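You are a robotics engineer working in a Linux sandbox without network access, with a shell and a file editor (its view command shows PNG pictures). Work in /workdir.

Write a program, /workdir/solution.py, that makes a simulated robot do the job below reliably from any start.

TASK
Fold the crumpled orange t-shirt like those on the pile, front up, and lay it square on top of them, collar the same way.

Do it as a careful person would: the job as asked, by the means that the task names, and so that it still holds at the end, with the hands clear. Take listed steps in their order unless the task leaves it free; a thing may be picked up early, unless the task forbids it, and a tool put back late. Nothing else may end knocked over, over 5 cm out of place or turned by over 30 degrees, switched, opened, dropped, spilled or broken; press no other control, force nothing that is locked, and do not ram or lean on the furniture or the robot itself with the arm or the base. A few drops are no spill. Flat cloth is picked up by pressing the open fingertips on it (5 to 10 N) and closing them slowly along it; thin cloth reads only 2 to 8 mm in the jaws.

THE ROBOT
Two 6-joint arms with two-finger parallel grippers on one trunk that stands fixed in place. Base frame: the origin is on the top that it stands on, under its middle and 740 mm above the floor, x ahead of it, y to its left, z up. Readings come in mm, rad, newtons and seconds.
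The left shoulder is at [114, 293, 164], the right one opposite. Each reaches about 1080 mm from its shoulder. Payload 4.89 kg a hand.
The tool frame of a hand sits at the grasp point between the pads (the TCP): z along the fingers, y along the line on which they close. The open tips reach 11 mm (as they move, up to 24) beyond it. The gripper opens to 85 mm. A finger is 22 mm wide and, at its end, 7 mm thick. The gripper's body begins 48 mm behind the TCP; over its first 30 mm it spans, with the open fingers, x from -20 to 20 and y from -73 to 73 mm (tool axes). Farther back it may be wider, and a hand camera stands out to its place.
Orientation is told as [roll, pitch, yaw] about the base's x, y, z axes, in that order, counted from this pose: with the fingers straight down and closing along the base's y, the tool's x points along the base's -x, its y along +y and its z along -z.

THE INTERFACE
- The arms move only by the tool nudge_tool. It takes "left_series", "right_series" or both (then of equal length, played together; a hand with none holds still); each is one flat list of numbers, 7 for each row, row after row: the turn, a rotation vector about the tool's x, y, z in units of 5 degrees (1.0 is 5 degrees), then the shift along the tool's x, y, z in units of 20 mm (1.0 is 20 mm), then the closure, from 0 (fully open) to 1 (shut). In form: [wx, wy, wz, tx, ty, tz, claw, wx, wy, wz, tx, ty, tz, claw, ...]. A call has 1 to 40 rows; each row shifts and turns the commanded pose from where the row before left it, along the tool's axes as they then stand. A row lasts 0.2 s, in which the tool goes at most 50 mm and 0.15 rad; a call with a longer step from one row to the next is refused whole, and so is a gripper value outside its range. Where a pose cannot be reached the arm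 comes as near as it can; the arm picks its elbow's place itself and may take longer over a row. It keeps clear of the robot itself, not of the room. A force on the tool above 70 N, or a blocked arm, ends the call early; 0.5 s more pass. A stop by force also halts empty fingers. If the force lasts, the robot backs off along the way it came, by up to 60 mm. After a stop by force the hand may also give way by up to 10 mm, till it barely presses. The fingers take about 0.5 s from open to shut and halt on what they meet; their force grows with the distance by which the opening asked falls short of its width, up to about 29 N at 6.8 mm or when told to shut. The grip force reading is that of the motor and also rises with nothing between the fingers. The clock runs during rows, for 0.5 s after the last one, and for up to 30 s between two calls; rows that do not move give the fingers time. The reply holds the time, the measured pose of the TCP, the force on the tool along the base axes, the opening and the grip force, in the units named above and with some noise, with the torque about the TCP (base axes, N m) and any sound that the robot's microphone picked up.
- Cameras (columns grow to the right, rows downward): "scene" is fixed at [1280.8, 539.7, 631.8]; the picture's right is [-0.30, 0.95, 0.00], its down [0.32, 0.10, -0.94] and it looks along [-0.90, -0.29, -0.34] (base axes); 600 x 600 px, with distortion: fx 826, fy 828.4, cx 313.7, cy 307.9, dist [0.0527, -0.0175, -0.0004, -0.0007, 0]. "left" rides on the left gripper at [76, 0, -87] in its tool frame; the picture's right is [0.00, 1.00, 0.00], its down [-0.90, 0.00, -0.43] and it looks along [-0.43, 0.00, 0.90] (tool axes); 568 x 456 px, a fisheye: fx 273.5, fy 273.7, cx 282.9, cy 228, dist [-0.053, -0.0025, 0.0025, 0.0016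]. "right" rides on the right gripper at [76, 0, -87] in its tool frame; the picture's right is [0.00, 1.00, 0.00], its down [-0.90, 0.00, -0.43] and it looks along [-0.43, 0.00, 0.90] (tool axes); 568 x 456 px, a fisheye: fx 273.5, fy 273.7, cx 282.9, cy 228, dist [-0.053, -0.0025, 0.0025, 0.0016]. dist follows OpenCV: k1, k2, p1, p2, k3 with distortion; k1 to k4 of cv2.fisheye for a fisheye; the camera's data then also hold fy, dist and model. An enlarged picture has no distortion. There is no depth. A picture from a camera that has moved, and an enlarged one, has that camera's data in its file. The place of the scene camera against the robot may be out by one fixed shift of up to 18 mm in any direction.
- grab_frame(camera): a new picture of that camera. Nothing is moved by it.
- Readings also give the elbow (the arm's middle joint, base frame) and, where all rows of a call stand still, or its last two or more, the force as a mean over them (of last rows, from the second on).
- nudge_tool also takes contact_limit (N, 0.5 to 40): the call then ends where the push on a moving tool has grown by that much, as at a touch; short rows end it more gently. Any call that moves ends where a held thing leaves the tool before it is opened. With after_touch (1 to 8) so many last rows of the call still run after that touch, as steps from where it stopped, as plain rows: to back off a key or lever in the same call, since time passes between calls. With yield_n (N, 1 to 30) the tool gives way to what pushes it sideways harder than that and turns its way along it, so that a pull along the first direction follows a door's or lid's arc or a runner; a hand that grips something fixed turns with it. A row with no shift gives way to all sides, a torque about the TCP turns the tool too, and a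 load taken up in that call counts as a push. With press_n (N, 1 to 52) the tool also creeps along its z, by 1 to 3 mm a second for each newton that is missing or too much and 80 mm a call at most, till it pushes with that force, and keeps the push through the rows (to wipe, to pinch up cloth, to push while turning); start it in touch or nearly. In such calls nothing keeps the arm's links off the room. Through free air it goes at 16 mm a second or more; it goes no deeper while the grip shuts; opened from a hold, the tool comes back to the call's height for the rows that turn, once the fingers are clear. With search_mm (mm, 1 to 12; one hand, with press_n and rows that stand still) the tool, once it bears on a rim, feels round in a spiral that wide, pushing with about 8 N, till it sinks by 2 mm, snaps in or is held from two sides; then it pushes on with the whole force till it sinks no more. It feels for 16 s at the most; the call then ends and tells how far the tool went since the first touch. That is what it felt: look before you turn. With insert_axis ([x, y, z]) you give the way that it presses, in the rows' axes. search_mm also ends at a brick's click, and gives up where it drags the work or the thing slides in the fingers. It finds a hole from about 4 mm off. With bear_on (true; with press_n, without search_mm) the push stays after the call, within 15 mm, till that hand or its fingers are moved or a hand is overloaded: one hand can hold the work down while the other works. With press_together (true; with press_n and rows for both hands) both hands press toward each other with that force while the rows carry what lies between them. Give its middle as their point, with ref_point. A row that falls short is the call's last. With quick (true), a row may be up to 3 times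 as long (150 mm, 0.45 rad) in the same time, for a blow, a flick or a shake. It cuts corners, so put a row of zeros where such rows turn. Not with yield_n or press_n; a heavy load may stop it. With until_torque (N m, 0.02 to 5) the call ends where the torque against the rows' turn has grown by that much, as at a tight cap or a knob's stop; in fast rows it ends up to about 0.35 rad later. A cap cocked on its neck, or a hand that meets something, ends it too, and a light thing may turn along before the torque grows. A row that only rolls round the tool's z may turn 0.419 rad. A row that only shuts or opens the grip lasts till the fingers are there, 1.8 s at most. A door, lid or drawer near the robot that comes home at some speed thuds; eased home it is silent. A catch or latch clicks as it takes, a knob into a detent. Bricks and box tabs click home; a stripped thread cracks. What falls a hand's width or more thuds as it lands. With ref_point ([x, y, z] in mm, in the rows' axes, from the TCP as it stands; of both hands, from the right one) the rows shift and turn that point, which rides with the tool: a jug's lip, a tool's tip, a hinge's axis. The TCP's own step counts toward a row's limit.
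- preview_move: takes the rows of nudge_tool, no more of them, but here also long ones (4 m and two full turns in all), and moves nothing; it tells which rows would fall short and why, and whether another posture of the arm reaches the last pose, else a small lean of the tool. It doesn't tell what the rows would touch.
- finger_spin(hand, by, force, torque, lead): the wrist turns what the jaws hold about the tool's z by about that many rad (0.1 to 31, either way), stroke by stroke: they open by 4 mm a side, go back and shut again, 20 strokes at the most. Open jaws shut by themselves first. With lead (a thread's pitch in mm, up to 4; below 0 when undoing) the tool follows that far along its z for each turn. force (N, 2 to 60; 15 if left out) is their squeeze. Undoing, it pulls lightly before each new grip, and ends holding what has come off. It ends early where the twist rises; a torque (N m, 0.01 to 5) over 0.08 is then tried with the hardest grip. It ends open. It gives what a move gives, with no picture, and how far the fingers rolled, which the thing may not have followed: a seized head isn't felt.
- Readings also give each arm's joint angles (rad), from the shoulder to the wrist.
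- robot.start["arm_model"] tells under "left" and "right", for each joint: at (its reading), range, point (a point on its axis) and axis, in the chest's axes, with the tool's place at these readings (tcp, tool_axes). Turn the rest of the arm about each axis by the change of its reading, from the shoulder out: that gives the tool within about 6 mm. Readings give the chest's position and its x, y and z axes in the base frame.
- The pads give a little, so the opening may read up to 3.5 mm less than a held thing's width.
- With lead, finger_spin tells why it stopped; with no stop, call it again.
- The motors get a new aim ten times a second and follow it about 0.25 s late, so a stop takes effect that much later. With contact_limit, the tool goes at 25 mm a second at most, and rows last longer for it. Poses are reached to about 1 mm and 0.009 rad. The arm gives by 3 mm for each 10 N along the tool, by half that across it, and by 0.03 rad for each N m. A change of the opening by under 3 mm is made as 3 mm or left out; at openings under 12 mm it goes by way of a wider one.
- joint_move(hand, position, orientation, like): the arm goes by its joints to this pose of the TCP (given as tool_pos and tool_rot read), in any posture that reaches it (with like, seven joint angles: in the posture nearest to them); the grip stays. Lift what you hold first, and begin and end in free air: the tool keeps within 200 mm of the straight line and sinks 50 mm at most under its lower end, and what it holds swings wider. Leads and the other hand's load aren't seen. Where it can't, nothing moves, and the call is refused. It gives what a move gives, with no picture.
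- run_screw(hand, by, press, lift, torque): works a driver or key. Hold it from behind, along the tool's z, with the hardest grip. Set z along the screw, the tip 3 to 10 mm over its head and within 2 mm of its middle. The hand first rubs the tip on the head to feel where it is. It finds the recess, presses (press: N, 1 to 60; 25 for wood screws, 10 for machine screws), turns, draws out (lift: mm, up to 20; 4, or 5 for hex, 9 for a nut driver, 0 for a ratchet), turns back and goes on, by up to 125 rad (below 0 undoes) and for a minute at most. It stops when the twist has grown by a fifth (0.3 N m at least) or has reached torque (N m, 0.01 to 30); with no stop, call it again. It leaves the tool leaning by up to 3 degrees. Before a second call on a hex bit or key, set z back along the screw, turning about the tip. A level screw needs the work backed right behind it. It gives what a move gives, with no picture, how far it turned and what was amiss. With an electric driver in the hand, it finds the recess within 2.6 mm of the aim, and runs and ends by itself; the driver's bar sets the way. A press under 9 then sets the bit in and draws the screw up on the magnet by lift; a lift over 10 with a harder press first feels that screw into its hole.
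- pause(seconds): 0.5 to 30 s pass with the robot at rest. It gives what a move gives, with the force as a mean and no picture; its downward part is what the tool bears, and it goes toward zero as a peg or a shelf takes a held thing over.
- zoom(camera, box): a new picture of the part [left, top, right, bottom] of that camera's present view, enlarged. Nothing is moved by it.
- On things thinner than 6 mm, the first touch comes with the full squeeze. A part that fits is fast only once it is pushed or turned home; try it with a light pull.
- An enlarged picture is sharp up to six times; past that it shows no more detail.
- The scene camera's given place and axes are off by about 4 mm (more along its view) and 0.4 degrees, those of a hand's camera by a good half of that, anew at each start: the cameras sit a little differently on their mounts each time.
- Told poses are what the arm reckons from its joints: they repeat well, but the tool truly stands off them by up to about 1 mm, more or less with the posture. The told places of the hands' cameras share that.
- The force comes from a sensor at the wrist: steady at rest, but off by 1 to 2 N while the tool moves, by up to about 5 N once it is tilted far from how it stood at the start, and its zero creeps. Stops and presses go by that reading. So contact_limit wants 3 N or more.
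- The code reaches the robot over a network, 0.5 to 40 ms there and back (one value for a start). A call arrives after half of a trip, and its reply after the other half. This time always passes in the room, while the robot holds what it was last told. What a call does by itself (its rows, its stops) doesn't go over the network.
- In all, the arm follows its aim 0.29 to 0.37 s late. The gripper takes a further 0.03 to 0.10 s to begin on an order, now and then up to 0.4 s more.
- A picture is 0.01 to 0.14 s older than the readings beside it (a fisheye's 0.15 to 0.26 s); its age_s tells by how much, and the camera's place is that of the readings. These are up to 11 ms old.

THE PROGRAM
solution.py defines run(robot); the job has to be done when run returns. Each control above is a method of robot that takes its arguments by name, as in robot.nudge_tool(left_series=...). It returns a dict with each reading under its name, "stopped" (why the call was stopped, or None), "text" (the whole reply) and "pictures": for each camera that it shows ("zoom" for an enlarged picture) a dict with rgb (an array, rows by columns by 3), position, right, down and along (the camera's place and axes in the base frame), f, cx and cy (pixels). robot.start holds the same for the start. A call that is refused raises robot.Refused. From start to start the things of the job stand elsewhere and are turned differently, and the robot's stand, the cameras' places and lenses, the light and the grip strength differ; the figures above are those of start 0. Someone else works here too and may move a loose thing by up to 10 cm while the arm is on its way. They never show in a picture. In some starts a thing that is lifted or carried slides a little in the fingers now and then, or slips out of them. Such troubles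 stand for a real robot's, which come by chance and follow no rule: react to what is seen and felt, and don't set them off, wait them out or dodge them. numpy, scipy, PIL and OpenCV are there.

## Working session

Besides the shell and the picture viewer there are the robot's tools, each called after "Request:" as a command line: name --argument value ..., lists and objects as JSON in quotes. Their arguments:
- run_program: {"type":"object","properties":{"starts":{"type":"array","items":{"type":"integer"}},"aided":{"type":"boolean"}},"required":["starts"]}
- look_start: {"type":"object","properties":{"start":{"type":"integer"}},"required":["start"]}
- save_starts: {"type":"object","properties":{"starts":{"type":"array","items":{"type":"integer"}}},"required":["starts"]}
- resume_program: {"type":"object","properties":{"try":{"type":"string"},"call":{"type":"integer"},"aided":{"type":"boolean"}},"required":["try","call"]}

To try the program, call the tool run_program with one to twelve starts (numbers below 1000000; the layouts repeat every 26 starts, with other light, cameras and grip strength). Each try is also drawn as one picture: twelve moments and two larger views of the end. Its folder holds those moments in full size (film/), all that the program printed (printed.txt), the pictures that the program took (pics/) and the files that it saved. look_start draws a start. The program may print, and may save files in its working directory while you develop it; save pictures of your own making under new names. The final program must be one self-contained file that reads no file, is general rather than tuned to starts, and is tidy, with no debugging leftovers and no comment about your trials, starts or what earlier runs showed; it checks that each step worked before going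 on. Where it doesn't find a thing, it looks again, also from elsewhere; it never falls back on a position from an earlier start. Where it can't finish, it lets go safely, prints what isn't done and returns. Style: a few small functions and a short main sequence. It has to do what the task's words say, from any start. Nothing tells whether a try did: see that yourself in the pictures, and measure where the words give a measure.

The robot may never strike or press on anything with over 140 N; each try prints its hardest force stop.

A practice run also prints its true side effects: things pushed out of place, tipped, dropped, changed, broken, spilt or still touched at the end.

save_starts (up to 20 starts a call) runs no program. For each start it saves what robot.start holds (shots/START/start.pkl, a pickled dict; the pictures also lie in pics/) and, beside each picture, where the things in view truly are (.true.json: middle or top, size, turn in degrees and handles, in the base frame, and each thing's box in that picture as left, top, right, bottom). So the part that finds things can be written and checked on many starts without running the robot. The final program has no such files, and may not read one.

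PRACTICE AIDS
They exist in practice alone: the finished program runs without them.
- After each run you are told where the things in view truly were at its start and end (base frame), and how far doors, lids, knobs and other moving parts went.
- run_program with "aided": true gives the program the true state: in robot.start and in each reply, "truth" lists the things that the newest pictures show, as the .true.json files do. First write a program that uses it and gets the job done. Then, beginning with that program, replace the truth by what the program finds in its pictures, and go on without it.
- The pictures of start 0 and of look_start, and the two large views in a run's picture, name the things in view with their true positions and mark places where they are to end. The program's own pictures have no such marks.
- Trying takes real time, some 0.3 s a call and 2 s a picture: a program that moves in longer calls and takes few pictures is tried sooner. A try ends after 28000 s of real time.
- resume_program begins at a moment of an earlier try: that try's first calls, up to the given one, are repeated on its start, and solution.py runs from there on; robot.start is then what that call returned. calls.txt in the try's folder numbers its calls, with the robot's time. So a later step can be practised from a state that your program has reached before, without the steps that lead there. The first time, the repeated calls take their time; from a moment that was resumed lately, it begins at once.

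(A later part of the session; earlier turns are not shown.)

```bash
cd /workdir && python3 -c "
import pickle,json,numpy as np
for s in [37, 49, 63, 75]+list(range(1000,1016)):
    d=pickle.load(open(f'shots/{s}/start.pkl','rb'))
    th={}
    for c in ['scene','left','right']:
        for t in json.load(open(f'shots/{s}/pics/000_{c}.true.json'))['things'][::-1]:
            th[t['name']]=t
    t=th.get('orange t-shirt')
    oc=np.array(t['own_corners']); v=oc[3]-oc[2]
    print(s,s%26,'cam',d['pictures']['scene']['position'].round(),d['pictures']['scene']['f'],'c',t['centre'],'ang',round(np.degrees(np.arctan2(v[1],v[0]))),round(np.linalg.norm(v)),th.get('folded orange t-shirt',{}).get('centre'))
"
cat > solution.py <<'E'
import numpy as np, time, pickle, os
from scipy.spatial.transform import Rotation as Rot
R0=np.diag([-1.,1,-1])
def ori(r=0,p=0,y=0): return Rot.from_euler('xyz',[r,p,y],degrees=True).as_matrix()@R0
def run(robot):
    print(os.getcwd(), os.listdir('.'))
    st=[robot.start]
    def pose(h): return np.array(st[0][h+'_tool_pos']), Rot.from_euler('xyz',st[0][h+'_tool_rot']).as_matrix()@R0
    def move(**g):
        n=1
        for h,(p,R) in g.items():
            p0,Ra=pose(h); n=max(n,np.linalg.norm(np.array(p)-p0)/48,np.linalg.norm(Rot.from_matrix(Ra.T@R).as_rotvec())/.14)
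        n=int(np.ceil(n)); a={}
        for h,(p,R) in g.items():
            p0,Ra=pose(h); w=Rot.from_matrix(Ra.T@R).as_rotvec()/n; rows=[]
            for i in range(n):
                rows+=list(np.degrees(w)/5)+list(Ra.T@(np.array(p)-p0)/n/20)+[0]
                Ra=Ra@Rot.from_rotvec(w).as_matrix()
            a[h+'_series']=[float(x) for x in rows]
        t=time.time(); st[0]=robot.nudge_tool(**a)
        print('move',n,'real',round(time.time()-t,1),'sim',st[0]['time'],st[0]['stopped'],[(st[0][h+'_tool_pos'],st[0][h+'_tool_rot']) for h in g],list(st[0]['pictures']))
    out=[]
    move(left=([400,600,450],ori(0,30,0)),right=([400,-200,500],ori(0,30,0)))
    print(st[0]['text'])
    out.append(st[0])
    for c in ['left','right']:
        t=time.time(); r=robot.grab_frame(camera=c); out.append(r); print('grab',time.time()-t,r['text'],list(r))
    move(left=([380,724,280],ori(0,30,0)),right=([600,-100,450],ori(0,70,0)))
    out.append(st[0])
    t=time.time(); r=robot.zoom(camera='left',box=[130,0,430,300]); out.append(r); print('zoom',time.time()-t,r['text'],{k:(v if k!='rgb' else v.shape) for k,v in r['pictures']['zoom'].items()})
    pickle.dump(out,open('survey.pkl','wb'))
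E
```

```text
37 11 cam [-360. -749.  395.] 537.0 c [187.0, -9.0, 41.0] ang 138 205 None
49 23 cam [-465. -707.  450.] 525.0 c [189.0, 17.0, 41.0] ang 117 205 None
63 11 cam [-364. -906.  369.] 490.0 c [187.0, -9.0, 41.0] ang 138 205 None
75 23 cam [-414. -759.  426.] 495.1 c [189.0, 17.0, 41.0] ang 117 205 None
1000 12 cam [1041.  602.  397.] 648.7 c [208.0, 132.0, 41.0] ang -59 206 None
1001 13 cam [1481.    7.  385.] 826.0 c [199.0, 74.0, 41.0] ang -60 206 None
1002 14 cam [1315.  735.  431.] 826.0 c [178.0, 135.0, 41.0] ang -65 206 [211.0, 724.0, 29.0]
1003 15 cam [1025.  335.  355.] 613.1 c [186.0, 147.0, 41.0] ang -58 206 [212.0, 724.0, 29.0]
1004 16 cam [1471.  416.  464.] 826.0 c [232.0, 70.0, 41.0] ang -75 206 None
1005 17 cam [ 104. 1002.  424.] 513.1 c [225.0, 95.0, 41.0] ang -68 205 None
1006 18 cam [ 750. -454.  350.] 679.9 c [210.0, 135.0, 41.0] ang -78 206 [211.0, 724.0, 29.0]
1007 19 cam [834. 648. 374.] 813.8 c [158.0, -2.0, 41.0] ang -87 205 None
1008 20 cam [1179.  184.  477.] 423.5 c [269.0, 92.0, 41.0] ang -48 205 None
1009 21 cam [1183. -481.  382.] 826.0 c [203.0, 68.0, 41.0] ang -42 205 None
1010 22 cam [1053.  368.  389.] 671.1 c [234.0, 149.0, 41.0] ang -77 205 None
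1011 23 cam [ 86. 598. 528.] 447.0 c [189.0, 17.0, 41.0] ang 117 205 None
1012 24 cam [922. 561. 540.] 748.2 c [285.0, 78.0, 41.0] ang -68 206 None
1013 25 cam [ 896. -289.  360.] 516.9 c [242.0, 87.0, 41.0] ang -76 205 None
1014 0 cam [  93. -526.  427.] 692.4 c [235.0, 122.0, 41.0] ang -65 206 None
1015 1 cam [1144.  409.  349.] 557.6 c [245.0, 21.0, 41.0] ang -56 206 None
```

Request:
run_program --starts '[0]' --aided true

```text
start 0: the program ran to its end; ended at 3 s after 5 calls; force stops 0; side effects: none; picture: runs/005_start0/film.png
truly, at the start (base frame, mm): orange t-shirt middle [235.0, 122.0, 41.0], its own corners (two of the hem, then the upper outer ends) [[269.0, 109.0, 2.0], [349.0, 159.0, 2.0], [225.0, 181.0, 1.0], [313.0, -5.0, 1.0]], the middle of its top edge [226.0, 129.0, 3.0], 14% lying open
truly, at the end (base frame, mm): orange t-shirt middle [235.0, 122.0, 41.0], its own corners (two of the hem, then the upper outer ends) [[269.0, 109.0, 2.0], [349.0, 159.0, 2.0], [225.0, 181.0, 1.0], [313.0, -5.0, 1.0]], the middle of its top edge [226.0, 129.0, 3.0], 14% lying open; folded orange t-shirt middle [212.0, 724.0, 29.0], turned 91.0 degrees; folded orange t-shirt middle [194.0, 719.0, 9.0], turned 89.0 degrees
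/workdir/runs/005_start0 ['.link', 'solution.py', 'printed.txt', 'pics']
move 6 real 1.8 sim 1.9 None [([399.9, 600.5, 449.6], [0.002, 0.518, 0.0]), ([399.2, -199.8, 500.2], [0.002, 0.522, -0.002])] []
time: 1.9
left_tool_pos: [399.9, 600.5, 449.6]
left_tool_rot: [0.002, 0.518, 0.0]
left_contact_force: [-0.3, -0.7, -0.4]
left_wrist_torque: [0.07, 0.0, -0.01]
left_width: 85.2
left_grasp_force: 0.1
left_joint angles: [-0.648, 0.021, 0.0, 1.258, 0.853, 1.876, -0.581]
left_elbow: [71.2, 420.1, 588.9]
right_tool_pos: [399.2, -199.8, 500.2]
right_tool_rot: [0.002, 0.522, -0.002]
right_contact_force: [-1.2, 2.4, -0.9]
right_wrist_torque: [-0.3, -0.09, 0.17]
right_width: 85.2
right_grasp_force: 0.1
right_joint angles: [0.178, 0.124, 0.0, 0.988, 0.599, 1.478, 0.157]
right_elbow: [110.9, -403.9, 586.1]
left joints allow a turn about the tool's z of: [2.443, -3.491]
right joints allow a turn about the tool's z of: [2.793, -3.142]
chest position: [0.1, 0.0, 164.1]
chest axes: [[1.0, 0.0001, 0.0], [-0.0001, 1.0, 0.0], [0.0, 0.0, 1.0]]
grab 1.9513661861419678 taken ['stopped', 'text', 'taken', 'truth', 'pictures']
grab 2.5161373615264893 taken ['stopped', 'text', 'taken', 'truth', 'pictures']
move 5 real 1.0 sim 3.4 None [([386.8, 674.6, 348.2], [-0.003, 0.525, 0.0]), ([506.4, -146.5, 471.8], [-0.003, 0.899, 0.0])] []
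zoom 3.7847213745117188 1.07 times; it has an f, cx and cy of its own {'position': array([365.1, 675. , 461.5]), 'right': array([-0.0018,  1.    , -0.0033]), 'down': array([ 0.9967,  0.0015, -0.0807]), 'along': array([-0.0806, -0.0034, -0.9967]), 'f': 291.4, 'cx': 292.1, 'cy': 456.4, 'age_s': 0.255, 'rgb': (568, 568, 3)}
```

```bash
cd /workdir/runs/005_start0 && ls -R . | head -50 && cat calls.txt | cut -c1-400 && python3 -c "
import pickle,cv2,numpy as np
o=pickle.load(open('survey.pkl','rb'))
print(o[3]['text']); print(o[3].get('truth')); print(o[1]['truth'])
ims=[o[1]['pictures']['left']['rgb'],o[2]['pictures']['right']['rgb'],o[4]['pictures']['zoom']['rgb']]
ims=[np.pad(i,((0,600-i.shape[0]),(0,0),(0,0))) for i in ims]
cv2.imwrite('/workdir/view/a.png',np.hstack(ims)[:,:,::-1])
"
```

```text
.:
calls.txt
film
film.png
pics
printed.txt
solution.py
survey.pkl

./film:
00_0s.png
01_0s.png
02_0s.png
03_0s.png
04_0s.png
05_0s.png
06_3s.png
07_3s.png
08_3s.png
09_3s.png
10_3s.png
11_3s.png

./pics:
000_left.json
000_left.png
000_right.json
000_right.png
000_scene.json
000_scene.png
002_left.json
002_left.png
003_right.json
003_right.png
005_zoom.json
005_zoom.png
1 1.9 s nudge_tool
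2 1.9 s grab_frame
3 2.0 s grab_frame
4 3.4 s nudge_tool
5 3.4 s zoom
time: 3.4
left_tool_pos: [386.8, 674.6, 348.2]
left_tool_rot: [-0.003, 0.525, 0.0]
left_contact_force: [0.3, -0.3, -0.2]
left_wrist_torque: [0.01, 0.05, 0.0]
left_width: 85.2
left_grasp_force: 0.1
left_joint angles: [-0.78, 0.033, 0.0, 1.52, 1.161, 1.929, -0.707]
left_elbow: [75.1, 424.9, 588.9]
right_tool_pos: [506.4, -146.5, 471.8]
right_tool_rot: [-0.003, 0.899, 0.0]
right_contact_force: [-1.6, 3.9, -0.9]
right_wrist_torque: [-0.32, -0.06, 0.41]
right_width: 85.2
right_grasp_force: 0.1
right_joint angles: [0.213, 0.845, 0.0, 0.021, -0.023, 1.408, 0.133]
right_elbow: [369.1, -345.7, 445.9]
right hand out of reach, approached as far as the arm can: row 3 (row 3: joint 3 at its end (1 is at the shoulder); short by 15.0 mm and 0.052 rad)
left joints allow a turn about the tool's z of: [2.269, -3.665]
right joints allow a turn about the tool's z of: [2.793, -3.142]
chest position: [-0.0, 0.0, 164.1]
chest axes: [[1.0, 0.0001, 0.0], [-0.0001, 1.0, 0.0], [0.0, 0.0, 1.0]]
[{'name': 'orange t-shirt', 'centre': [235.0, 122.0, 41.0], 'corners': [[374.0, 124.0, 12.0], [292.0, 263.0, 11.0], [120.0, 127.0, 2.0], [304.0, -39.0, 10.0]], 'top_z': 125.0, 'own_corners': [[269.0, 109.0, 2.0], [349.0, 159.0, 2.0], [225.0, 181.0, 1.0], [313.0, -5.0, 1.0]], 'lies_open': 0.14, 'neck': [226.0, 129.0, 3.0]}, {'name': 'folded orange t-shirt', 'centre': [212.0, 724.0, 29.0], 'size': [286.0, 372.0, 20.0], 'yaw': 91.0, 'tilt': 0, 'foot_top_z': [20.0, 39.0]}, {'name': 'folded orange t-shirt', 'centre': [194.0, 719.0, 9.0], 'size': [286.0, 372.0, 20.0], 'yaw': 89.0, 'tilt': 0, 'foot_top_z': [-4.0, 22.0]}]
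[{'name': 'orange t-shirt', 'centre': [235.0, 122.0, 41.0], 'corners': [[374.0, 124.0, 12.0], [292.0, 263.0, 11.0], [120.0, 127.0, 2.0], [304.0, -39.0, 10.0]], 'top_z': 125.0, 'own_corners': [[269.0, 109.0, 2.0], [349.0, 159.0, 2.0], [225.0, 181.0, 1.0], [313.0, -5.0, 1.0]], 'lies_open': 0.14, 'neck': [226.0, 129.0, 3.0]}]
```

View /workdir/view/a.png

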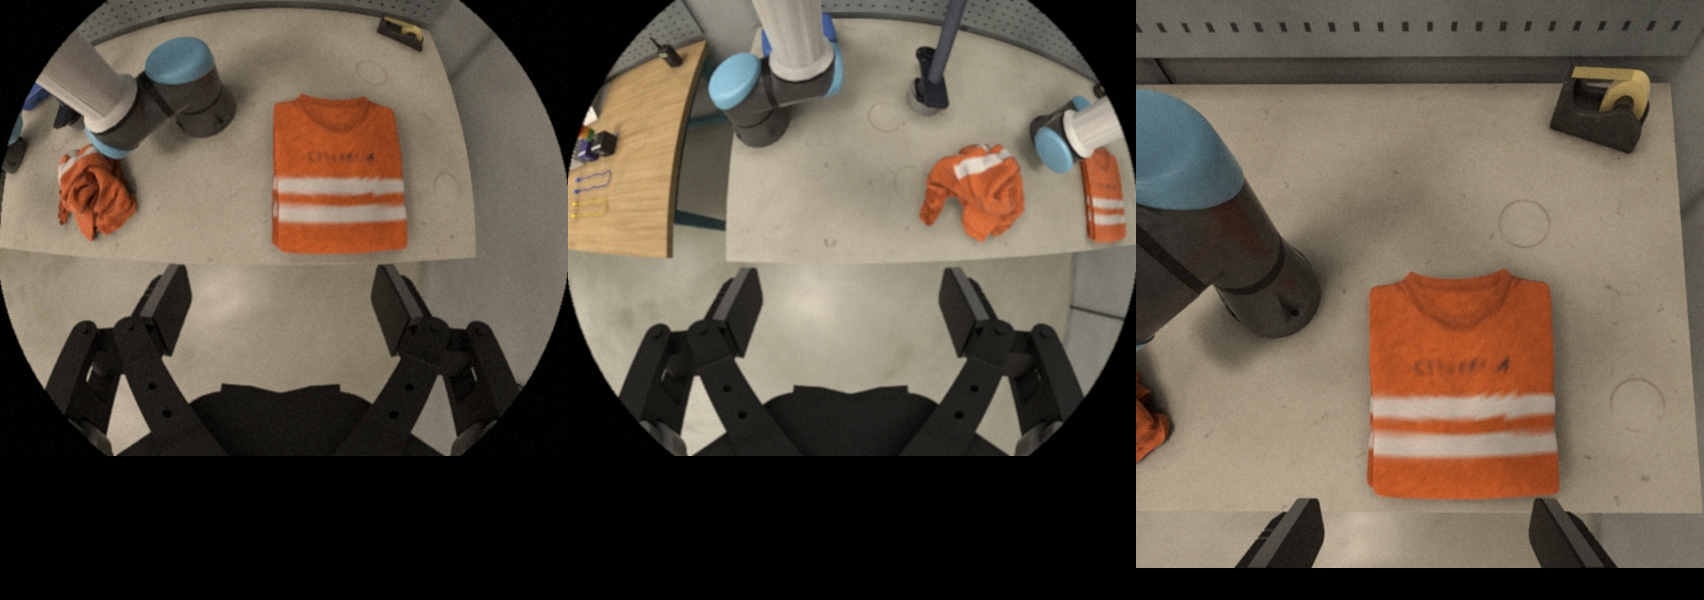

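View /workdir/runs/005_start0/film.png

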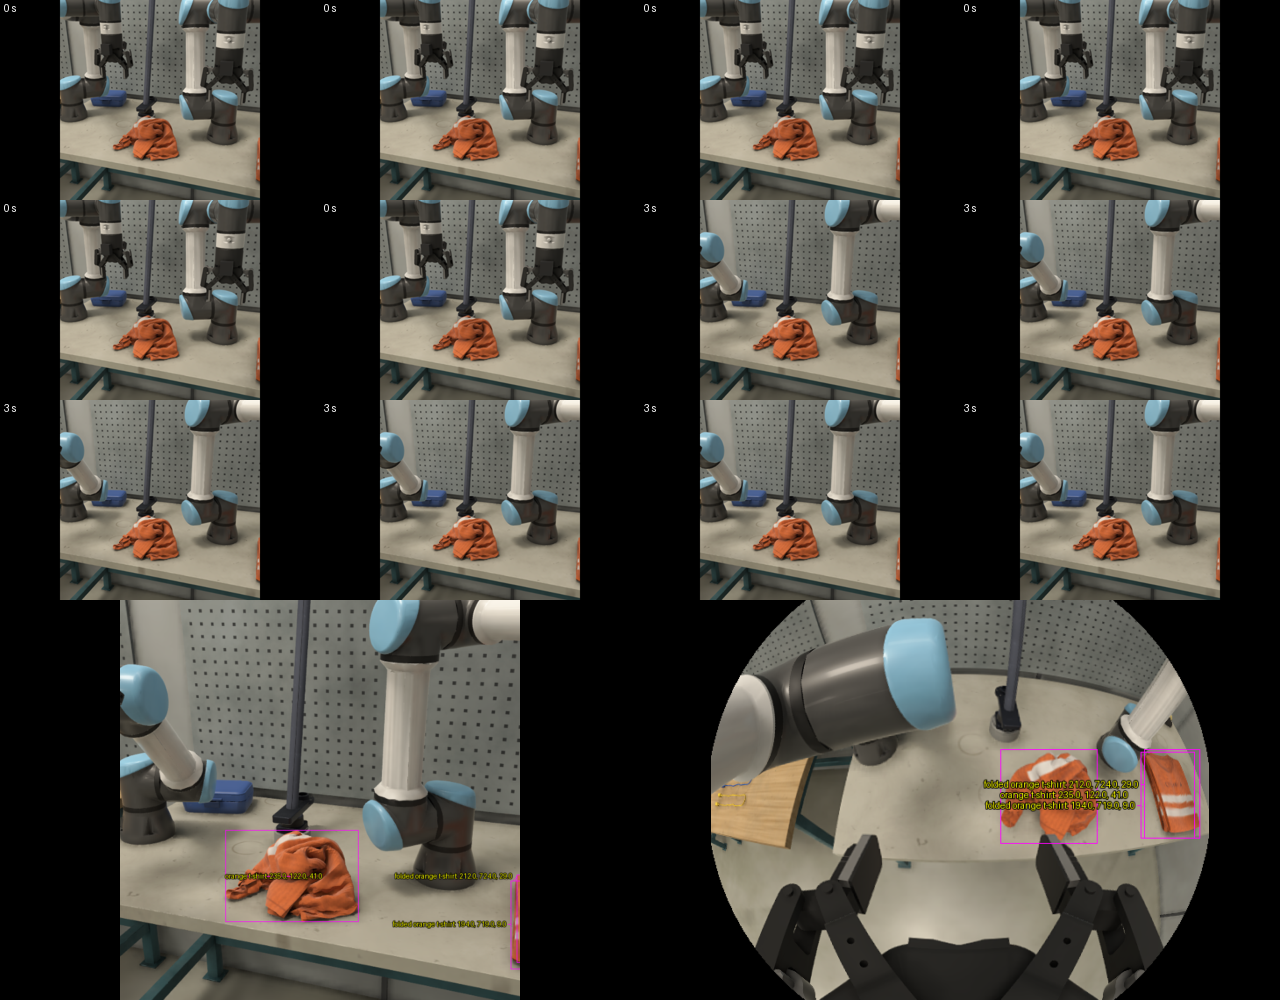

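```bash
cd /workdir && cat > dev/lib.py <<'E'
import numpy as np, cv2, time, pickle, os
from scipy.spatial.transform import Rotation as Rot
from scipy import ndimage as ndi
np.set_printoptions(suppress=True,precision=2,linewidth=160)
R0=np.diag([-1.,1,-1])
HANDS=('left','right')
SIDE={'left':1,'right':-1}
EZ=np.array([0,0,1.])
def vec(*a): return np.array(a,float)
def unit(v):
    v=np.asarray(v,float); return v/np.linalg.norm(v,axis=-1,keepdims=True)
def ori(r=0,p=0,y=0): return Rot.from_euler('xyz',[r,p,y],degrees=True).as_matrix()@R0
def frame(z,x):
    """tool axes with fingers along z and the camera side toward x"""
    z=unit(z); x=unit(np.asarray(x,float)-z*np.dot(x,z)); return np.column_stack([x,np.cross(z,x),z])
def rz(a): return Rot.from_euler('z',a,degrees=True).as_matrix()
LIM=np.array([[-2.967,2.967],[-1.658,1.955],[0.035,2.862],[-1.152,4.765],[-2.967,2.967],[-3.054,3.054]])
MIR=np.diag([1.,-1,1])
def ik(h,p,R,flip=False,full=False):
    p=np.array(p,float)
    if h=='left': p=MIR@p; R=MIR@R@MIR
    S=vec(60,-420,164); z=R[:,2]; W=p-242*z-S
    r=np.hypot(*W[:2])
    if r<136: return None
    q1=np.arctan2(W[1],W[0])-np.arcsin(134/r)
    u=vec(np.cos(q1),np.sin(q1),0); n=np.cross(EZ,u)
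    a=np.cross(z,n); s=np.linalg.norm(a)
    if s<1e-6: return None
    a/=s
    if flip: a=-a; s=-s
    q5=np.arctan2(s,z@n)
    th=np.arctan2(-a[2],a@u)
    X=W-100*a; x,y=X@u,X[2]
    c=(x*x+y*y-425**2-392**2)/(2*425*392)
    if abs(c)>1: return None
    q3=np.arccos(c); q2=np.arctan2(x,y)-np.arctan2(392*np.sin(q3),425+392*c)
    q4=(q2+q3-th+1.335)%(2*np.pi)-1.335
    q6=np.arctan2(a@R[:,1],-a@R[:,0])
    q=vec(q1,q2,q3,q4,q5,q6)
    if full:
        E=S+425*(np.sin(q2)*u+np.cos(q2)*EZ); W1=S+x*u+y*EZ
        pts=np.array([S,S+138*n,E+138*n,E+7*n,W1+7*n,W1+134*n,S+W,S+W+100*z,p])
        if h=='left': pts=pts@MIR
        return q,pts
    return q
def ok(h,p,R,flip=False,m=0.05):
    q=ik(h,p,R,flip)
    return q is not None and bool(np.all(q>LIM[:,0]+m) and np.all(q<LIM[:,1]-m))
class Cam:
    def __init__(s,d):
        s.d=d; s.rgb=d['rgb']; s.p=np.array(d['position'],float)
        s.A=np.array([d['right'],d['down'],d['along']],float)
        s.f=vec(d['f'],d.get('fy',d['f'])); s.c=vec(d['cx'],d['cy']); s.k=d.get('dist'); s.model=d.get('model')
    def project(s,P):
        X=(np.asarray(P,float)-s.p)@s.A.T
        if s.model=='fisheye':
            r=np.hypot(X[...,0],X[...,1])+1e-9; t=np.arctan2(r,X[...,2]); t2=t*t; k=s.k
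            uv=X[...,:2]*(t*(1+t2*(k[0]+t2*(k[1]+t2*(k[2]+t2*k[3]))))/r)[...,None]
        else:
            uv=X[...,:2]/np.maximum(X[...,2:],1e-3)
            if s.model=='radial':
                r2=np.minimum((uv**2).sum(-1,keepdims=True),2); uv=uv*(1+s.k[0]*r2+s.k[1]*r2*r2)
        return uv*s.f+s.c
    def ray(s,px):
        uv=(np.asarray(px,float)-s.c)/s.f
        if s.model=='fisheye':
            d=np.linalg.norm(uv,axis=-1,keepdims=True)+1e-9; t=d.copy(); k=s.k
            for _ in range(8):
                t2=t*t; t=d/(1+t2*(k[0]+t2*(k[1]+t2*(k[2]+t2*k[3]))))
            v=np.concatenate([uv/d*np.sin(t),np.cos(t)],-1)
        else:
            w=uv.copy()
            if s.model=='radial':
                for _ in range(6):
                    r2=(w**2).sum(-1,keepdims=True); w=uv/(1+s.k[0]*r2+s.k[1]*r2*r2)
            v=unit(np.concatenate([w,np.ones_like(w[...,:1])],-1))
        return v@s.A
    def on_z(s,px,z):
        v=s.ray(px); return s.p+v*((z-s.p[2])/v[...,2:])
    def sample(s,P):
        m=s.project(P).astype(np.float32); return cv2.remap(s.rgb,m[...,0],m[...,1],cv2.INTER_LINEAR)
    def top(s,x=(-100,700),y=(-600,1000),z=0,res=2):
        X,Y=np.meshgrid(np.arange(*x,res),np.arange(*y,res),indexing='ij')
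        return s.sample(np.stack([X,Y,X*0+z],-1))
class Rig:
    def __init__(s,robot):
        s.r=robot; s.st=robot.start; s.n=0
        if 'left_tool_pos' not in s.st: s.st=robot.pause(seconds=0.5)
        s.claw={h:(1. if s.st[h+'_width']<25 and s.st[h+'_grasp_force']>5 else float(np.clip(1-s.st[h+'_width']/85,0,1))) for h in HANDS}
        s.t0=time.time()
    def pos(s,h): return np.array(s.st[h+'_tool_pos'],float)
    def rot(s,h): return Rot.from_euler('xyz',s.st[h+'_tool_rot']).as_matrix()@R0
    def force(s,h): return np.array(s.st[h+'_contact_force'],float)
    def width(s,h): return s.st[h+'_width']
    def truth(s,d=None):
        for t in (d or s.st).get('truth',[]):
            if t['name']=='orange t-shirt': return t
    def log(s,tag,hands=HANDS):
        extra=[l for l in s.st['text'].split('\n') if not l.startswith(('time','left_','right_','chest','left joints allow','right joints allow'))]
        print(f"{tag} t={s.st['time']} real={time.time()-s.t0:.0f}",*[f"{h[0].upper()} {s.pos(h).round().astype(int)} F{s.force(h)} w{s.width(h)}" for h in hands],s.st['stopped'] or '',*extra,flush=True)
    def play(s,paths,**kw):
        """paths: hand -> list of (p,R,claw), one a row"""
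        n=len(next(iter(paths.values())))
        for i in range(0,n,40):
            a={}
            for h,path in paths.items():
                p0,Ra=s.pos(h),s.rot(h); rows=[]
                for p,R,c in path[i:i+40]:
                    rows+=[*np.degrees(Rot.from_matrix(Ra.T@R).as_rotvec())/5,*(Ra.T@(p-p0)/20),c]; p0,Ra=p,R; s.claw[h]=c
                a[h+'_series']=[float(x) for x in rows]
            s.st=s.r.nudge_tool(**a,**kw); s.log(f'mv{min(40,n-i)}',list(paths))
            if s.st['stopped']: break
    def move(s,*legs,step=45,turn=.13,hold=0,**kw):
        """legs: dicts hand -> (p,R,claw), None keeps"""
        hands=[h for h in HANDS if any(h in l for l in legs)]
        cur={h:(s.pos(h),s.rot(h),s.claw[h]) for h in hands}; paths={h:[] for h in hands}
        for leg in legs:
            goal={}; n=leg.get('rows',1)
            for h in hands:
                g=(list(leg.get(h,()))+[None]*3)[:3]; g=[c if x is None else x for x,c in zip(g,cur[h])]; g[0]=np.array(g[0],float); goal[h]=g
                n=max(n,np.linalg.norm(g[0]-cur[h][0])/leg.get('step',step),Rot.from_matrix(cur[h][1].T@g[1]).magnitude()/turn)
            n=int(np.ceil(n-1e-6))
            for h in hands:
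                (p0,Ra,c0),(p,R,c)=cur[h],goal[h]; w=Rot.from_matrix(Ra.T@R).as_rotvec()
                paths[h]+=[(p0+(p-p0)*t,Ra@Rot.from_rotvec(w*t).as_matrix(),c0+(c-c0)*t) for t in np.arange(1,n+1)/n]
            cur=goal
        for h in hands: paths[h]+=[paths[h][-1]]*hold
        s.play(paths,**kw)
    def go(s,h,p=None,R=None,c=None,rows=1,**kw): s.move({h:(p,R,c),'rows':rows},**kw)
    def jmove(s,h,p,R,flip=False):
        q=ik(h,p,R,flip)
        s.st=s.r.joint_move(hand=h,position=[float(x) for x in p],orientation=[float(x) for x in Rot.from_matrix(R@R0).as_euler('xyz')],like=[float(x) for x in np.insert(q,2,0)]); s.log('jm',[h])
    def pause(s,t): s.st=s.r.pause(seconds=t); s.log('pause')
    def pic(s,c,tag='',box=None):
        r=s.r.grab_frame(camera=c) if box is None else s.r.zoom(camera=c,box=[int(b) for b in box])
        d=dict(r['pictures'][c if box is None else 'zoom']); d['truth']=s.truth(r); d['tcp']={h:(s.pos(h),s.rot(h)) for h in HANDS}
        pickle.dump(d,open(f'p{s.n:02d}_{c}_{tag}.pkl','wb')); s.n+=1
        return Cam(d)
    def tr(s):
        t=s.truth()
        if t: print('   truth own',np.array(t['own_corners']).astype(int).tolist(),'neck',t['neck'],'open',t['lies_open'],'c',t['centre'],{k:v for k,v in t.items() if k not in('name','own_corners','neck','lies_open','centre','corners','box')})
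        return t
def load(f): return Cam(pickle.load(open(f,'rb')))
E
cat > dev/sheet.py <<'E'
import sys,glob,pickle,cv2,numpy as np,os
# usage: sheet.py run [pattern] [cols] [size]
run=sorted(glob.glob(f'/workdir/runs/{sys.argv[1]}*'))
pat=sys.argv[2] if len(sys.argv)>2 else 'p*'
cols=int(sys.argv[3]) if len(sys.argv)>3 else 4
S=int(sys.argv[4]) if len(sys.argv)>4 else 420
ims=[]
for r in run:
  for f in sorted(set(sum([glob.glob(f'{r}/{p}.pkl') for p in pat.split(',')],[]))):
    im=pickle.load(open(f,'rb'))['rgb'][:,:,::-1]; k=S/max(im.shape[:2]); im=cv2.resize(im,None,fx=k,fy=k,interpolation=cv2.INTER_AREA)
    im=np.pad(im,((0,S-im.shape[0]),(0,S-im.shape[1]),(0,0)))
    cv2.putText(im,os.path.basename(f)[:-4],(4,16),0,0.5,(0,255,255),1); ims.append(im)
cols=min(cols,len(ims))
while len(ims)%cols: ims.append(ims[0]*0)
cv2.imwrite('/workdir/view/a.png',np.vstack([np.hstack(ims[i:i+cols]) for i in range(0,len(ims),cols)]))
E
cd dev && python3 -c "
from lib import *
o=pickle.load(open('../runs/005_start0/survey.pkl','rb'))
for d in [o[0],pickle.load(open('../shots/0/start.pkl','rb'))]:
  for h in HANDS:
    print(h,ik(h,d[h+'_tool_pos'],Rot.from_euler('xyz',d[h+'_tool_rot']).as_matrix()@R0),d[h+'_joint angles'])
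L=Cam(o[1]['pictures']['left']); R=Cam(o[2]['pictures']['right']); Z=Cam(o[4]['pictures']['zoom'])
print(L.on_z([[475,256],[283,264],[10,247],[430,30]],0)); print(R.on_z([[158,260],[283,263],[560,246],[330,18],[358,97]],0))
print(Z.on_z([[100,512],[100,85],[535,83]],0))
print('pile',Z.on_z([[234,287],[414,283],[423,492],[240,495],[275,272],[369,269],[322,278],[322,330],[322,364],[322,396],[322,418],[322,433],[322,457],[322,499]],39))
for s in (11,23):
  d=pickle.load(open(f'../shots/{s}/start.pkl','rb'))
  print(Cam(d['pictures']['left']).on_z([[283,232] if s==11 else [283,263],[500,231] if s==11 else [478,256]],0))
# mast
def tri(a,b):
    (p,u),(q,v)=a,b; A=np.array([u,-v]).T; t=np.linalg.lstsq(A,q-p,rcond=None)[0]; return (p+t[0]*u+q+t[1]*v)/2
c=Cam(pickle.load(open('../shots/11/start.pkl','rb'))['pictures']['scene'])
for px in [(143,378),(90,200),(27,5),(80,400),(190,378),(120,440),(180,440)]:
    v=c.ray(px); print('mast',c.p+v*(-c.p[1]/v[1]))
"

```

```text
left [-0.65  0.02  1.26  0.86  1.88 -0.58] [-0.648, 0.021, 0.0, 1.258, 0.853, 1.876, -0.581]
right [0.18 0.13 0.99 0.6  1.48 0.16] [0.178, 0.124, 0.0, 0.988, 0.599, 1.478, 0.157]
left [-0.4  -0.15  1.7   1.54  1.57 -0.4 ] [-0.401, -0.154, 0.0, 1.698, 1.545, 1.571, -0.401]
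right [0.71 0.12 1.4  1.52 1.57 0.71] [0.709, 0.126, 0.0, 1.396, 1.52, 1.571, 0.709]
[[ 408.25 1096.37    0.  ]
 [ 409.92  600.85    0.  ]
 [ 404.89 -395.08    0.  ]
 [-350.22 1109.57    0.  ]]
[[ 407.02 -504.69    0.  ]
 [ 407.62 -199.39    0.  ]
 [ 403.96  931.94    0.  ]
 [-366.37  -43.06    0.  ]
 [ -22.29    1.95    0.  ]]
[[ 415.71  372.33    0.  ]
 [-333.49  331.05    0.  ]
 [-334.98 1101.58    0.  ]]
pile [[ 71.46 584.34  39.  ]
 [ 65.17 859.12  39.  ]
 [382.01 861.93  39.  ]
 [386.82 598.63  39.  ]
 [ 47.27 646.83  39.  ]
 [ 42.51 790.95  39.  ]
 [ 57.03 718.82  39.  ]
 [139.75 718.28  39.  ]
 [192.51 717.94  39.  ]
 [241.25 717.62  39.  ]
 [274.24 717.41  39.  ]
 [296.51 717.26  39.  ]
 [331.74 717.03  39.  ]
 [392.29 716.64  39.  ]]
[[687.18  76.86   0.  ]
 [686.33 576.98   0.  ]]
[[678.69  87.4    0.  ]
 [679.13 567.31   0.  ]]
mast [ -3.65   0.   120.3 ]
mast [-74.58   0.   415.15]
mast [-138.86    0.    665.09]
mast [-109.98    0.    108.61]
mast [90.03  0.   99.66]
mast [-49.65   0.    23.98]
mast [ 64.2    0.   -12.72]
```

```bash
cd /workdir && cat > solution.py <<'E'
import sys; sys.path.insert(0,'/workdir/dev')
from lib import *
def run(robot):
    g=Rig(robot); t=g.tr(); c=np.array(t['centre'])
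    g.move({'left':([450,500,400],None),'right':([c[0],c[1],250],ori(0,0,0))})
    g.pic('right','heap',box=[130,0,430,300])
    g.go('right',[c[0],c[1],130])
    g.go('right',[c[0],c[1],70],step=15)
    g.go('right',c=1,rows=4,hold=2)
    g.go('right',[c[0]+50,c[1]-50,450]); g.tr()
    g.pic('scene','lift')
    g.go('right',[480,0,800],frame([0.6,0.8,-0.5],[0,0,-1])); g.tr()
    g.pause(1.0); g.tr()
    g.pic('scene','hang')
    g.pic('right','hang')
E
```

```text
(no output)
```

Request:
run_program --starts '[1008]' --aided true

```text
start 1008: the program ran to its end; ended at 17 s after 11 calls; force stops 0; side effects: ww tee is still touched; picture: runs/006_start1008/film.png
truly, at the start (base frame, mm): orange t-shirt middle [269.0, 92.0, 41.0], its own corners (two of the hem, then the upper outer ends) [[306.0, 89.0, 2.0], [368.0, 160.0, 2.0], [243.0, 146.0, 1.0], [380.0, -7.0, 1.0]], the middle of its top edge [259.0, 96.0, 3.0], 14% lying open
truly, at the end (base frame, mm): orange t-shirt middle [496.0, 19.0, 643.0], its own corners (two of the hem, then the upper outer ends) [[547.0, 57.0, 647.0], [485.0, 69.0, 489.0], [434.0, -25.0, 403.0], [579.0, 84.0, 528.0]], the middle of its top edge [524.0, 22.0, 507.0], 10% lying open
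   truth own [[306, 89, 2], [368, 160, 2], [243, 146, 1], [380, -7, 1]] neck [259.0, 96.0, 3.0] open 0.14 c [269.0, 92.0, 41.0] {'top_z': 125.0}
mv11 t=3.1 real=2 L [449 500 400] F[0.7 0.1 0.1] w85.2 R [268  92 250] F[ 0.6  0.5 -0.8] w85.2 
mv3 t=4.4 real=6 R [269  92 131] F[ 0.4  0.3 -0.3] w85.2 
mv5 t=6.0 real=20 R [270  92  70] F[0.7 0.1 0.1] w85.2 
mv6 t=10.4 real=69 R [269  92  70] F[ 0.9  0.  -0.1] w10.8 
mv9 t=12.8 real=96 R [320  43 450] F[ 0.2  0.3 -2.3] w10.8 
   truth own [[334, 12, 258], [353, 102, 162], [258, 94, 102], [366, -24, 134]] neck [268.0, 36.0, 183.0] open 0.1 c [301.0, 47.0, 299.0] {'top_z': 480.0}
mv11 t=15.7 real=128 R [480   2 800] F[ 0.2 -0.8 -1.6] w10.0 
   truth own [[550, 59, 648], [490, 64, 488], [461, -30, 403], [590, 88, 532]] neck [533.0, 23.0, 510.0] open 0.1 c [502.0, 18.0, 644.0] {'top_z': 854.0}
pause t=17.3 real=140 L [450 500 400] F[ 1.  -0.1  0.2] w85.2 R [480   2 800] F[ 0.1 -0.6 -1.3] w10.0 
   truth own [[547, 57, 647], [485, 69, 489], [433, -26, 403], [579, 85, 528]] neck [524.0, 22.0, 507.0] open 0.1 c [496.0, 19.0, 643.0] {'top_z': 853.0}
```

```bash
cd /workdir && python3 dev/sheet.py 006 'p*' 2 600
```

```text
(no output)
```

View /workdir/view/a.png

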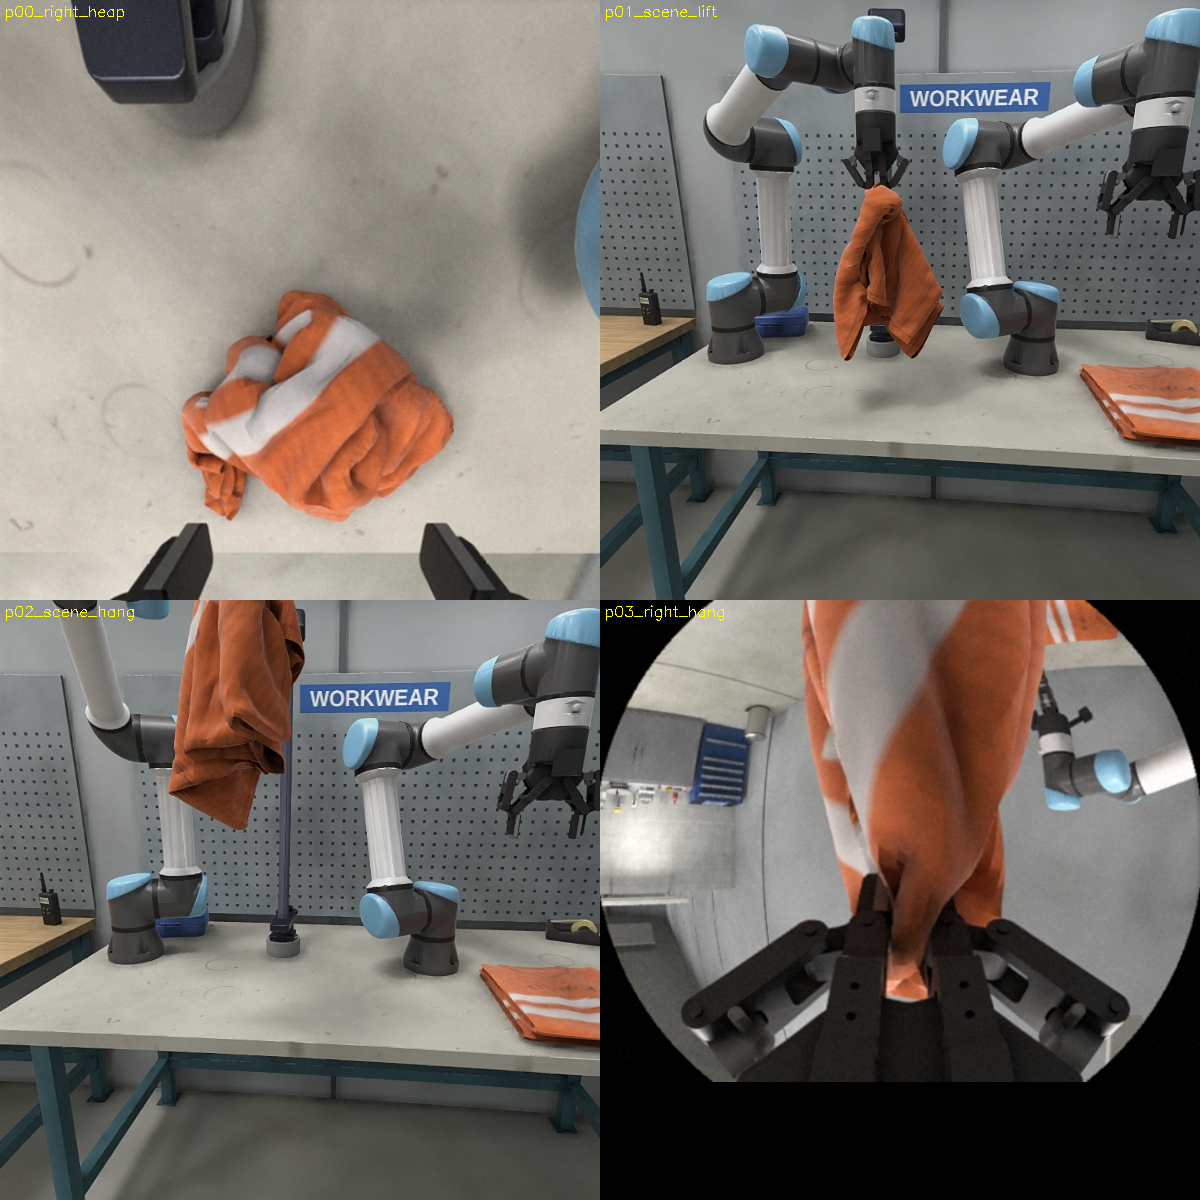

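```bash
cd /workdir && cat >> dev/lib.py <<'E'
def tip_reach(w): return 24-57.15*(1-np.sqrt(1-((w/2-5)/57.15)**2))
def claw_for(w): return 1-w/85
BASE={'left':vec(60,420,0),'right':vec(60,-420,0)}
def lean(h,p,tilt,spin=0,az=None):
    """fingers down, tilted outward along the arm's plane by tilt; spin is the last joint"""
    d=(np.array(p,float)-BASE[h])*[1,-SIDE[h],0]; r=np.linalg.norm(d)
    a=np.degrees(np.arctan2(d[1],d[0])-np.arcsin(min(1,134/r)))*-SIDE[h] if az is None else az
    return rz(a)@Rot.from_euler('y',-tilt,degrees=True).as_matrix()@rz(spin*SIDE[h])@R0
def spin_of(g,h): return np.degrees(g.st[h+'_joint angles'][6])
def down(h,p,close_dir,prefer=0):
    """fingers down, closing along close_dir, with the last joint nearest to prefer"""
    y=np.degrees(np.arctan2(close_dir[1],close_dir[0]))-90
    c=[ori(0,0,y),ori(0,0,y+180)]
    return min(c,key=lambda R:abs(np.degrees(ik(h,[p[0],p[1],30],R)[5])-prefer))
def pinch(g,spots,w=45,z=0,press=7,n=4):
    """spots: hand -> (xy,R)"""
    c=claw_for(w); zt=z+tip_reach(w)
    g.move({h:([p[0],p[1],zt+70],R,c) for h,(p,R) in spots.items()},{h:([p[0],p[1],zt+15],) for h,(p,R) in spots.items()},{h:([p[0],p[1],zt+1],) for h,(p,R) in spots.items()})
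    g.move({**{h:() for h in spots},'rows':2},{**{h:(None,None,1) for h in spots},'rows':n},press_n=press)
E
cat > solution.py <<'E'
import sys; sys.path.insert(0,'/workdir/dev')
from lib import *
def run(robot):
    print(time.strftime('%X'))
    g=Rig(robot); t=g.tr(); c=np.array(t['centre']); s=np.array(t['own_corners'][3])
    d=unit((s-c)[:2])
    g.move({'left':([400,450,400],ori(0,25,0)),'right':([s[0],s[1],200],down('right',s,[-d[1],d[0]],60))})
    pinch(g,{'right':(s,down('right',s,[-d[1],d[0]],60))},w=70)
    sp=spin_of(g,'right')
    p1=[280,0,500]; p2=[280,50,1020]
    g.move({'right':(p1,lean('right',p1,20,sp))},{'right':(p2,lean('right',p2,100,140))},quick=True,step=80,turn=.25,hold=3); g.tr()
    g.pic('scene','hang')
    p1=[280,200,900]; p2=[330,-250,400]
    g.move({'right':(p1,lean('right',p1,90,140))},{'right':(p2,lean('right',p2,15,140))},quick=True,step=60,turn=.25); g.tr()
    g.go('left',[330,250,400],ori(0,25,0))
    g.pic('scene','laid')
    g.pic('left','laid')
    g.pic('left','laid',box=[130,0,430,300])
    print(time.strftime('%X'))
E
cd dev; python3 -c "
from lib import *
for p,t in (([280,0,500],20),([280,50,1020],100),([280,200,900],90),([330,-250,400],15)): print(ik('right',p,lean('right',p,t,140)), ik('left',MIR@p,lean('left',MIR@p,t,140)))
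"
```

```text
[ 0.8  -0.23  1.5   1.62  1.57  2.44] [ 0.8  -0.23  1.5   1.62  1.57  2.44]
[0.87 0.04 0.69 2.48 1.57 2.44] [0.87 0.04 0.69 2.48 1.57 2.44]
[1.02 0.18 0.8  2.55 1.57 2.44] [1.02 0.18 0.8  2.55 1.57 2.44]
[ 0.13 -0.63  1.94  1.58  1.57  2.44] [ 0.13 -0.63  1.94  1.58  1.57  2.44]
```

Request:
run_program --starts '[1008,26,18]' --aided true

```text
start 1008: the program ran to its end; ended at 18 s after 10 calls; force stops 0; side effects: ww tee is still touched; picture: runs/007_start1008/film.png
truly, at the start (base frame, mm): orange t-shirt middle [269.0, 92.0, 41.0], its own corners (two of the hem, then the upper outer ends) [[306.0, 89.0, 2.0], [368.0, 160.0, 2.0], [243.0, 146.0, 1.0], [380.0, -7.0, 1.0]], the middle of its top edge [259.0, 96.0, 3.0], 14% lying open
truly, at the end (base frame, mm): orange t-shirt middle [311.0, -103.0, 160.0], its own corners (two of the hem, then the upper outer ends) [[371.0, -110.0, 34.0], [269.0, -38.0, 2.0], [357.0, -26.0, 1.0], [347.0, -147.0, 483.0]], the middle of its top edge [371.0, -85.0, 145.0], 9% lying open
00:19:24
   truth own [[306, 89, 2], [368, 160, 2], [243, 146, 1], [380, -7, 1]] neck [259.0, 96.0, 3.0] open 0.14 c [269.0, 92.0, 41.0] {'top_z': 125.0}
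mv8 t=2.3 real=2 L [400 451 400] F[-1.4 -0.2 -0.3] w85.2 R [379  -7 200] F[ 0.   0.2 -0.9] w85.2 
mv6 t=4.2 real=8 R [380  -7  18] F[ 0.4 -0.9  5.1] w71.2 
mv6 t=7.7 real=37 R [380  -8  27] F[-0.7 -1.4  6.2] w6.0 
mv17 t=11.7 real=83 R [ 278   52 1017] F[-1.3 -2.   0.1] w5.2 
   truth own [[338, 91, 549], [262, -60, 324], [265, 86, 374], [296, 71, 1022]] neck [280.0, 141.0, 692.0] open 0.1 c [275.0, 65.0, 660.0] {'top_z': 1041.0}
mv16 t=16.1 real=123 R [ 334 -152  506] F[ 0.5 -0.3 -0.4] w5.2 stopped in row 16 (right hand): the arm was blocked (upper arm on something outside); the commanded pose is now the measured one the right upper arm leant on something, up to 115 N hardest press of base, trunk or arm so far: 106 N stops so far: 1 stopped in row 16 (right hand): the arm was blocked (upper arm on something outside); the commanded pose is now the measured one
   truth own [[371, -110, 33], [269, -38, 2], [357, -26, 1], [347, -146, 483]] neck [372.0, -82.0, 146.0] open 0.09 c [311.0, -102.0, 161.0] {'top_z': 522.0}
mv5 t=17.9 real=136 L [330 250 400] F[-1.3  0.6  0.1] w85.2  hardest press of base, trunk or arm so far: 106 N stops so far: 1
00:21:46

start 26: the program ran to its end; ended at 17 s after 10 calls; force stops 0; side effects: ww tee is still touched; picture: runs/007_start26/film.png
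truly, at the start (base frame, mm): orange t-shirt middle [235.0, 122.0, 41.0], its own corners (two of the hem, then the upper outer ends) [[269.0, 109.0, 2.0], [349.0, 159.0, 2.0], [225.0, 181.0, 1.0], [313.0, -5.0, 1.0]], the middle of its top edge [226.0, 129.0, 3.0], 14% lying open
truly, at the end (base frame, mm): orange t-shirt middle [313.0, -142.0, 106.0], its own corners (two of the hem, then the upper outer ends) [[348.0, -73.0, 28.0], [207.0, 54.0, 2.0], [340.0, -96.0, 1.0], [339.0, -249.0, 375.0]], the middle of its top edge [366.0, -127.0, 67.0], 15% lying open
00:19:27
   truth own [[269, 109, 2], [349, 159, 2], [225, 181, 1], [313, -5, 1]] neck [226.0, 129.0, 3.0] open 0.14 c [235.0, 122.0, 41.0] {'top_z': 125.0}
mv8 t=2.4 real=2 L [399 450 400] F[ 0.4  0.6 -0.7] w85.2 R [312  -5 200] F[ 0.2 -0.2  0.5] w85.2 
mv6 t=4.3 real=9 R [314  -5  18] F[ 0.  -0.8  6.6] w71.3 
mv6 t=7.1 real=34 R [313  -5  27] F[-1.7  0.9  6.7] w4.7 
mv16 t=11.0 real=88 R [ 279   52 1017] F[ 0.3 -1.2 -1.5] w4.3 
   truth own [[242, 72, 548], [273, -49, 328], [257, 87, 376], [295, 71, 1024]] neck [254.0, 150.0, 696.0] open 0.09 c [280.0, 62.0, 662.0] {'top_z': 1042.0}
mv16 t=14.9 real=127 R [ 330 -250  400] F[ 0.1 -0.5  0. ] w4.0 
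   truth own [[348, -73, 28], [207, 54, 2], [340, -96, 1], [339, -249, 374]] neck [366.0, -126.0, 67.0] open 0.15 c [313.0, -141.0, 106.0] {'top_z': 411.0}
mv5 t=16.6 real=141 L [330 250 399] F[ 0.4  0.2 -0.7] w85.2 
00:21:55

start 18: the program ran to its end; ended at 22 s after 10 calls; force stops 0; side effects: ww tee is still touched; picture: runs/007_start18/film.png
truly, at the start (base frame, mm): orange t-shirt middle [210.0, 135.0, 41.0], its own corners (two of the hem, then the upper outer ends) [[241.0, 114.0, 2.0], [330.0, 145.0, 2.0], [214.0, 194.0, 1.0], [258.0, -7.0, 1.0]], the middle of its top edge [204.0, 143.0, 3.0], 14% lying open; folded orange t-shirt middle [212.0, 724.0, 29.0], turned 91.0 degrees; folded orange t-shirt middle [194.0, 719.0, 9.0], turned 89.0 degrees
truly, at the end (base frame, mm): orange t-shirt middle [323.0, -128.0, 107.0], its own corners (two of the hem, then the upper outer ends) [[354.0, -65.0, 32.0], [235.0, 81.0, 2.0], [346.0, -97.0, 1.0], [341.0, -246.0, 376.0]], the middle of its top edge [403.0, -151.0, 49.0], 16% lying open
00:19:26
   truth own [[241, 114, 2], [330, 145, 2], [214, 194, 1], [258, -7, 1]] neck [204.0, 143.0, 3.0] open 0.14 c [210.0, 135.0, 41.0] {'top_z': 125.0}
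mv10 t=2.7 real=2 L [400 450 400] F[ 0.4  0.7 -0.6] w85.2 R [258  -7 200] F[0.3 0.4 0.4] w85.2 
mv6 t=4.5 real=8 R [258  -8  18] F[-0.1 -0.9  7. ] w70.8 
mv6 t=12.1 real=71 R [258  -7  27] F[-1.2 -1.4  7.9] w4.8 
mv16 t=16.0 real=117 R [ 278   52 1018] F[-3.4  4.3 -0.6] w4.5 
   truth own [[255, 72, 549], [268, -42, 326], [246, 94, 380], [292, 72, 1025]] neck [225.0, 132.0, 700.0] open 0.09 c [278.0, 66.0, 664.0] {'top_z': 1042.0}
mv16 t=19.8 real=155 R [ 331 -249  400] F[ 0.3  1.7 -0.3] w4.5 
   truth own [[353, -65, 32], [235, 81, 2], [346, -97, 1], [341, -246, 375]] neck [403.0, -150.0, 48.0] open 0.16 c [323.0, -128.0, 107.0] {'top_z': 411.0}
mv5 t=21.5 real=169 L [330 250 400] F[ 0.2  0.5 -0.4] w85.2 
00:22:20
```

```bash
cd /workdir && python3 dev/sheet.py 007 'p00*,p01*,p03*' 3 480 && cd dev && python3 -c "
from lib import *
ims=[]
for s in range(26):
    d=pickle.load(open(f'../shots/{s}/start.pkl','rb'))
    im=Cam(d['pictures']['left']).top((250,550),(500,1200),0,2.5)[:,:,::-1].copy()
    cv2.line(im,(0,64),(280,64),(255,0,0),1); cv2.line(im,(240,0),(240,120),(255,0,0),1); cv2.putText(im,str(s),(5,110),0,.6,(0,255,255),2); ims.append(im)
ims+=[im*0]*4
cv2.imwrite('../view/b.png',np.vstack([np.hstack(ims[i:i+5]) for i in range(0,30,5)]))
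"
```

```text
(no output)
```

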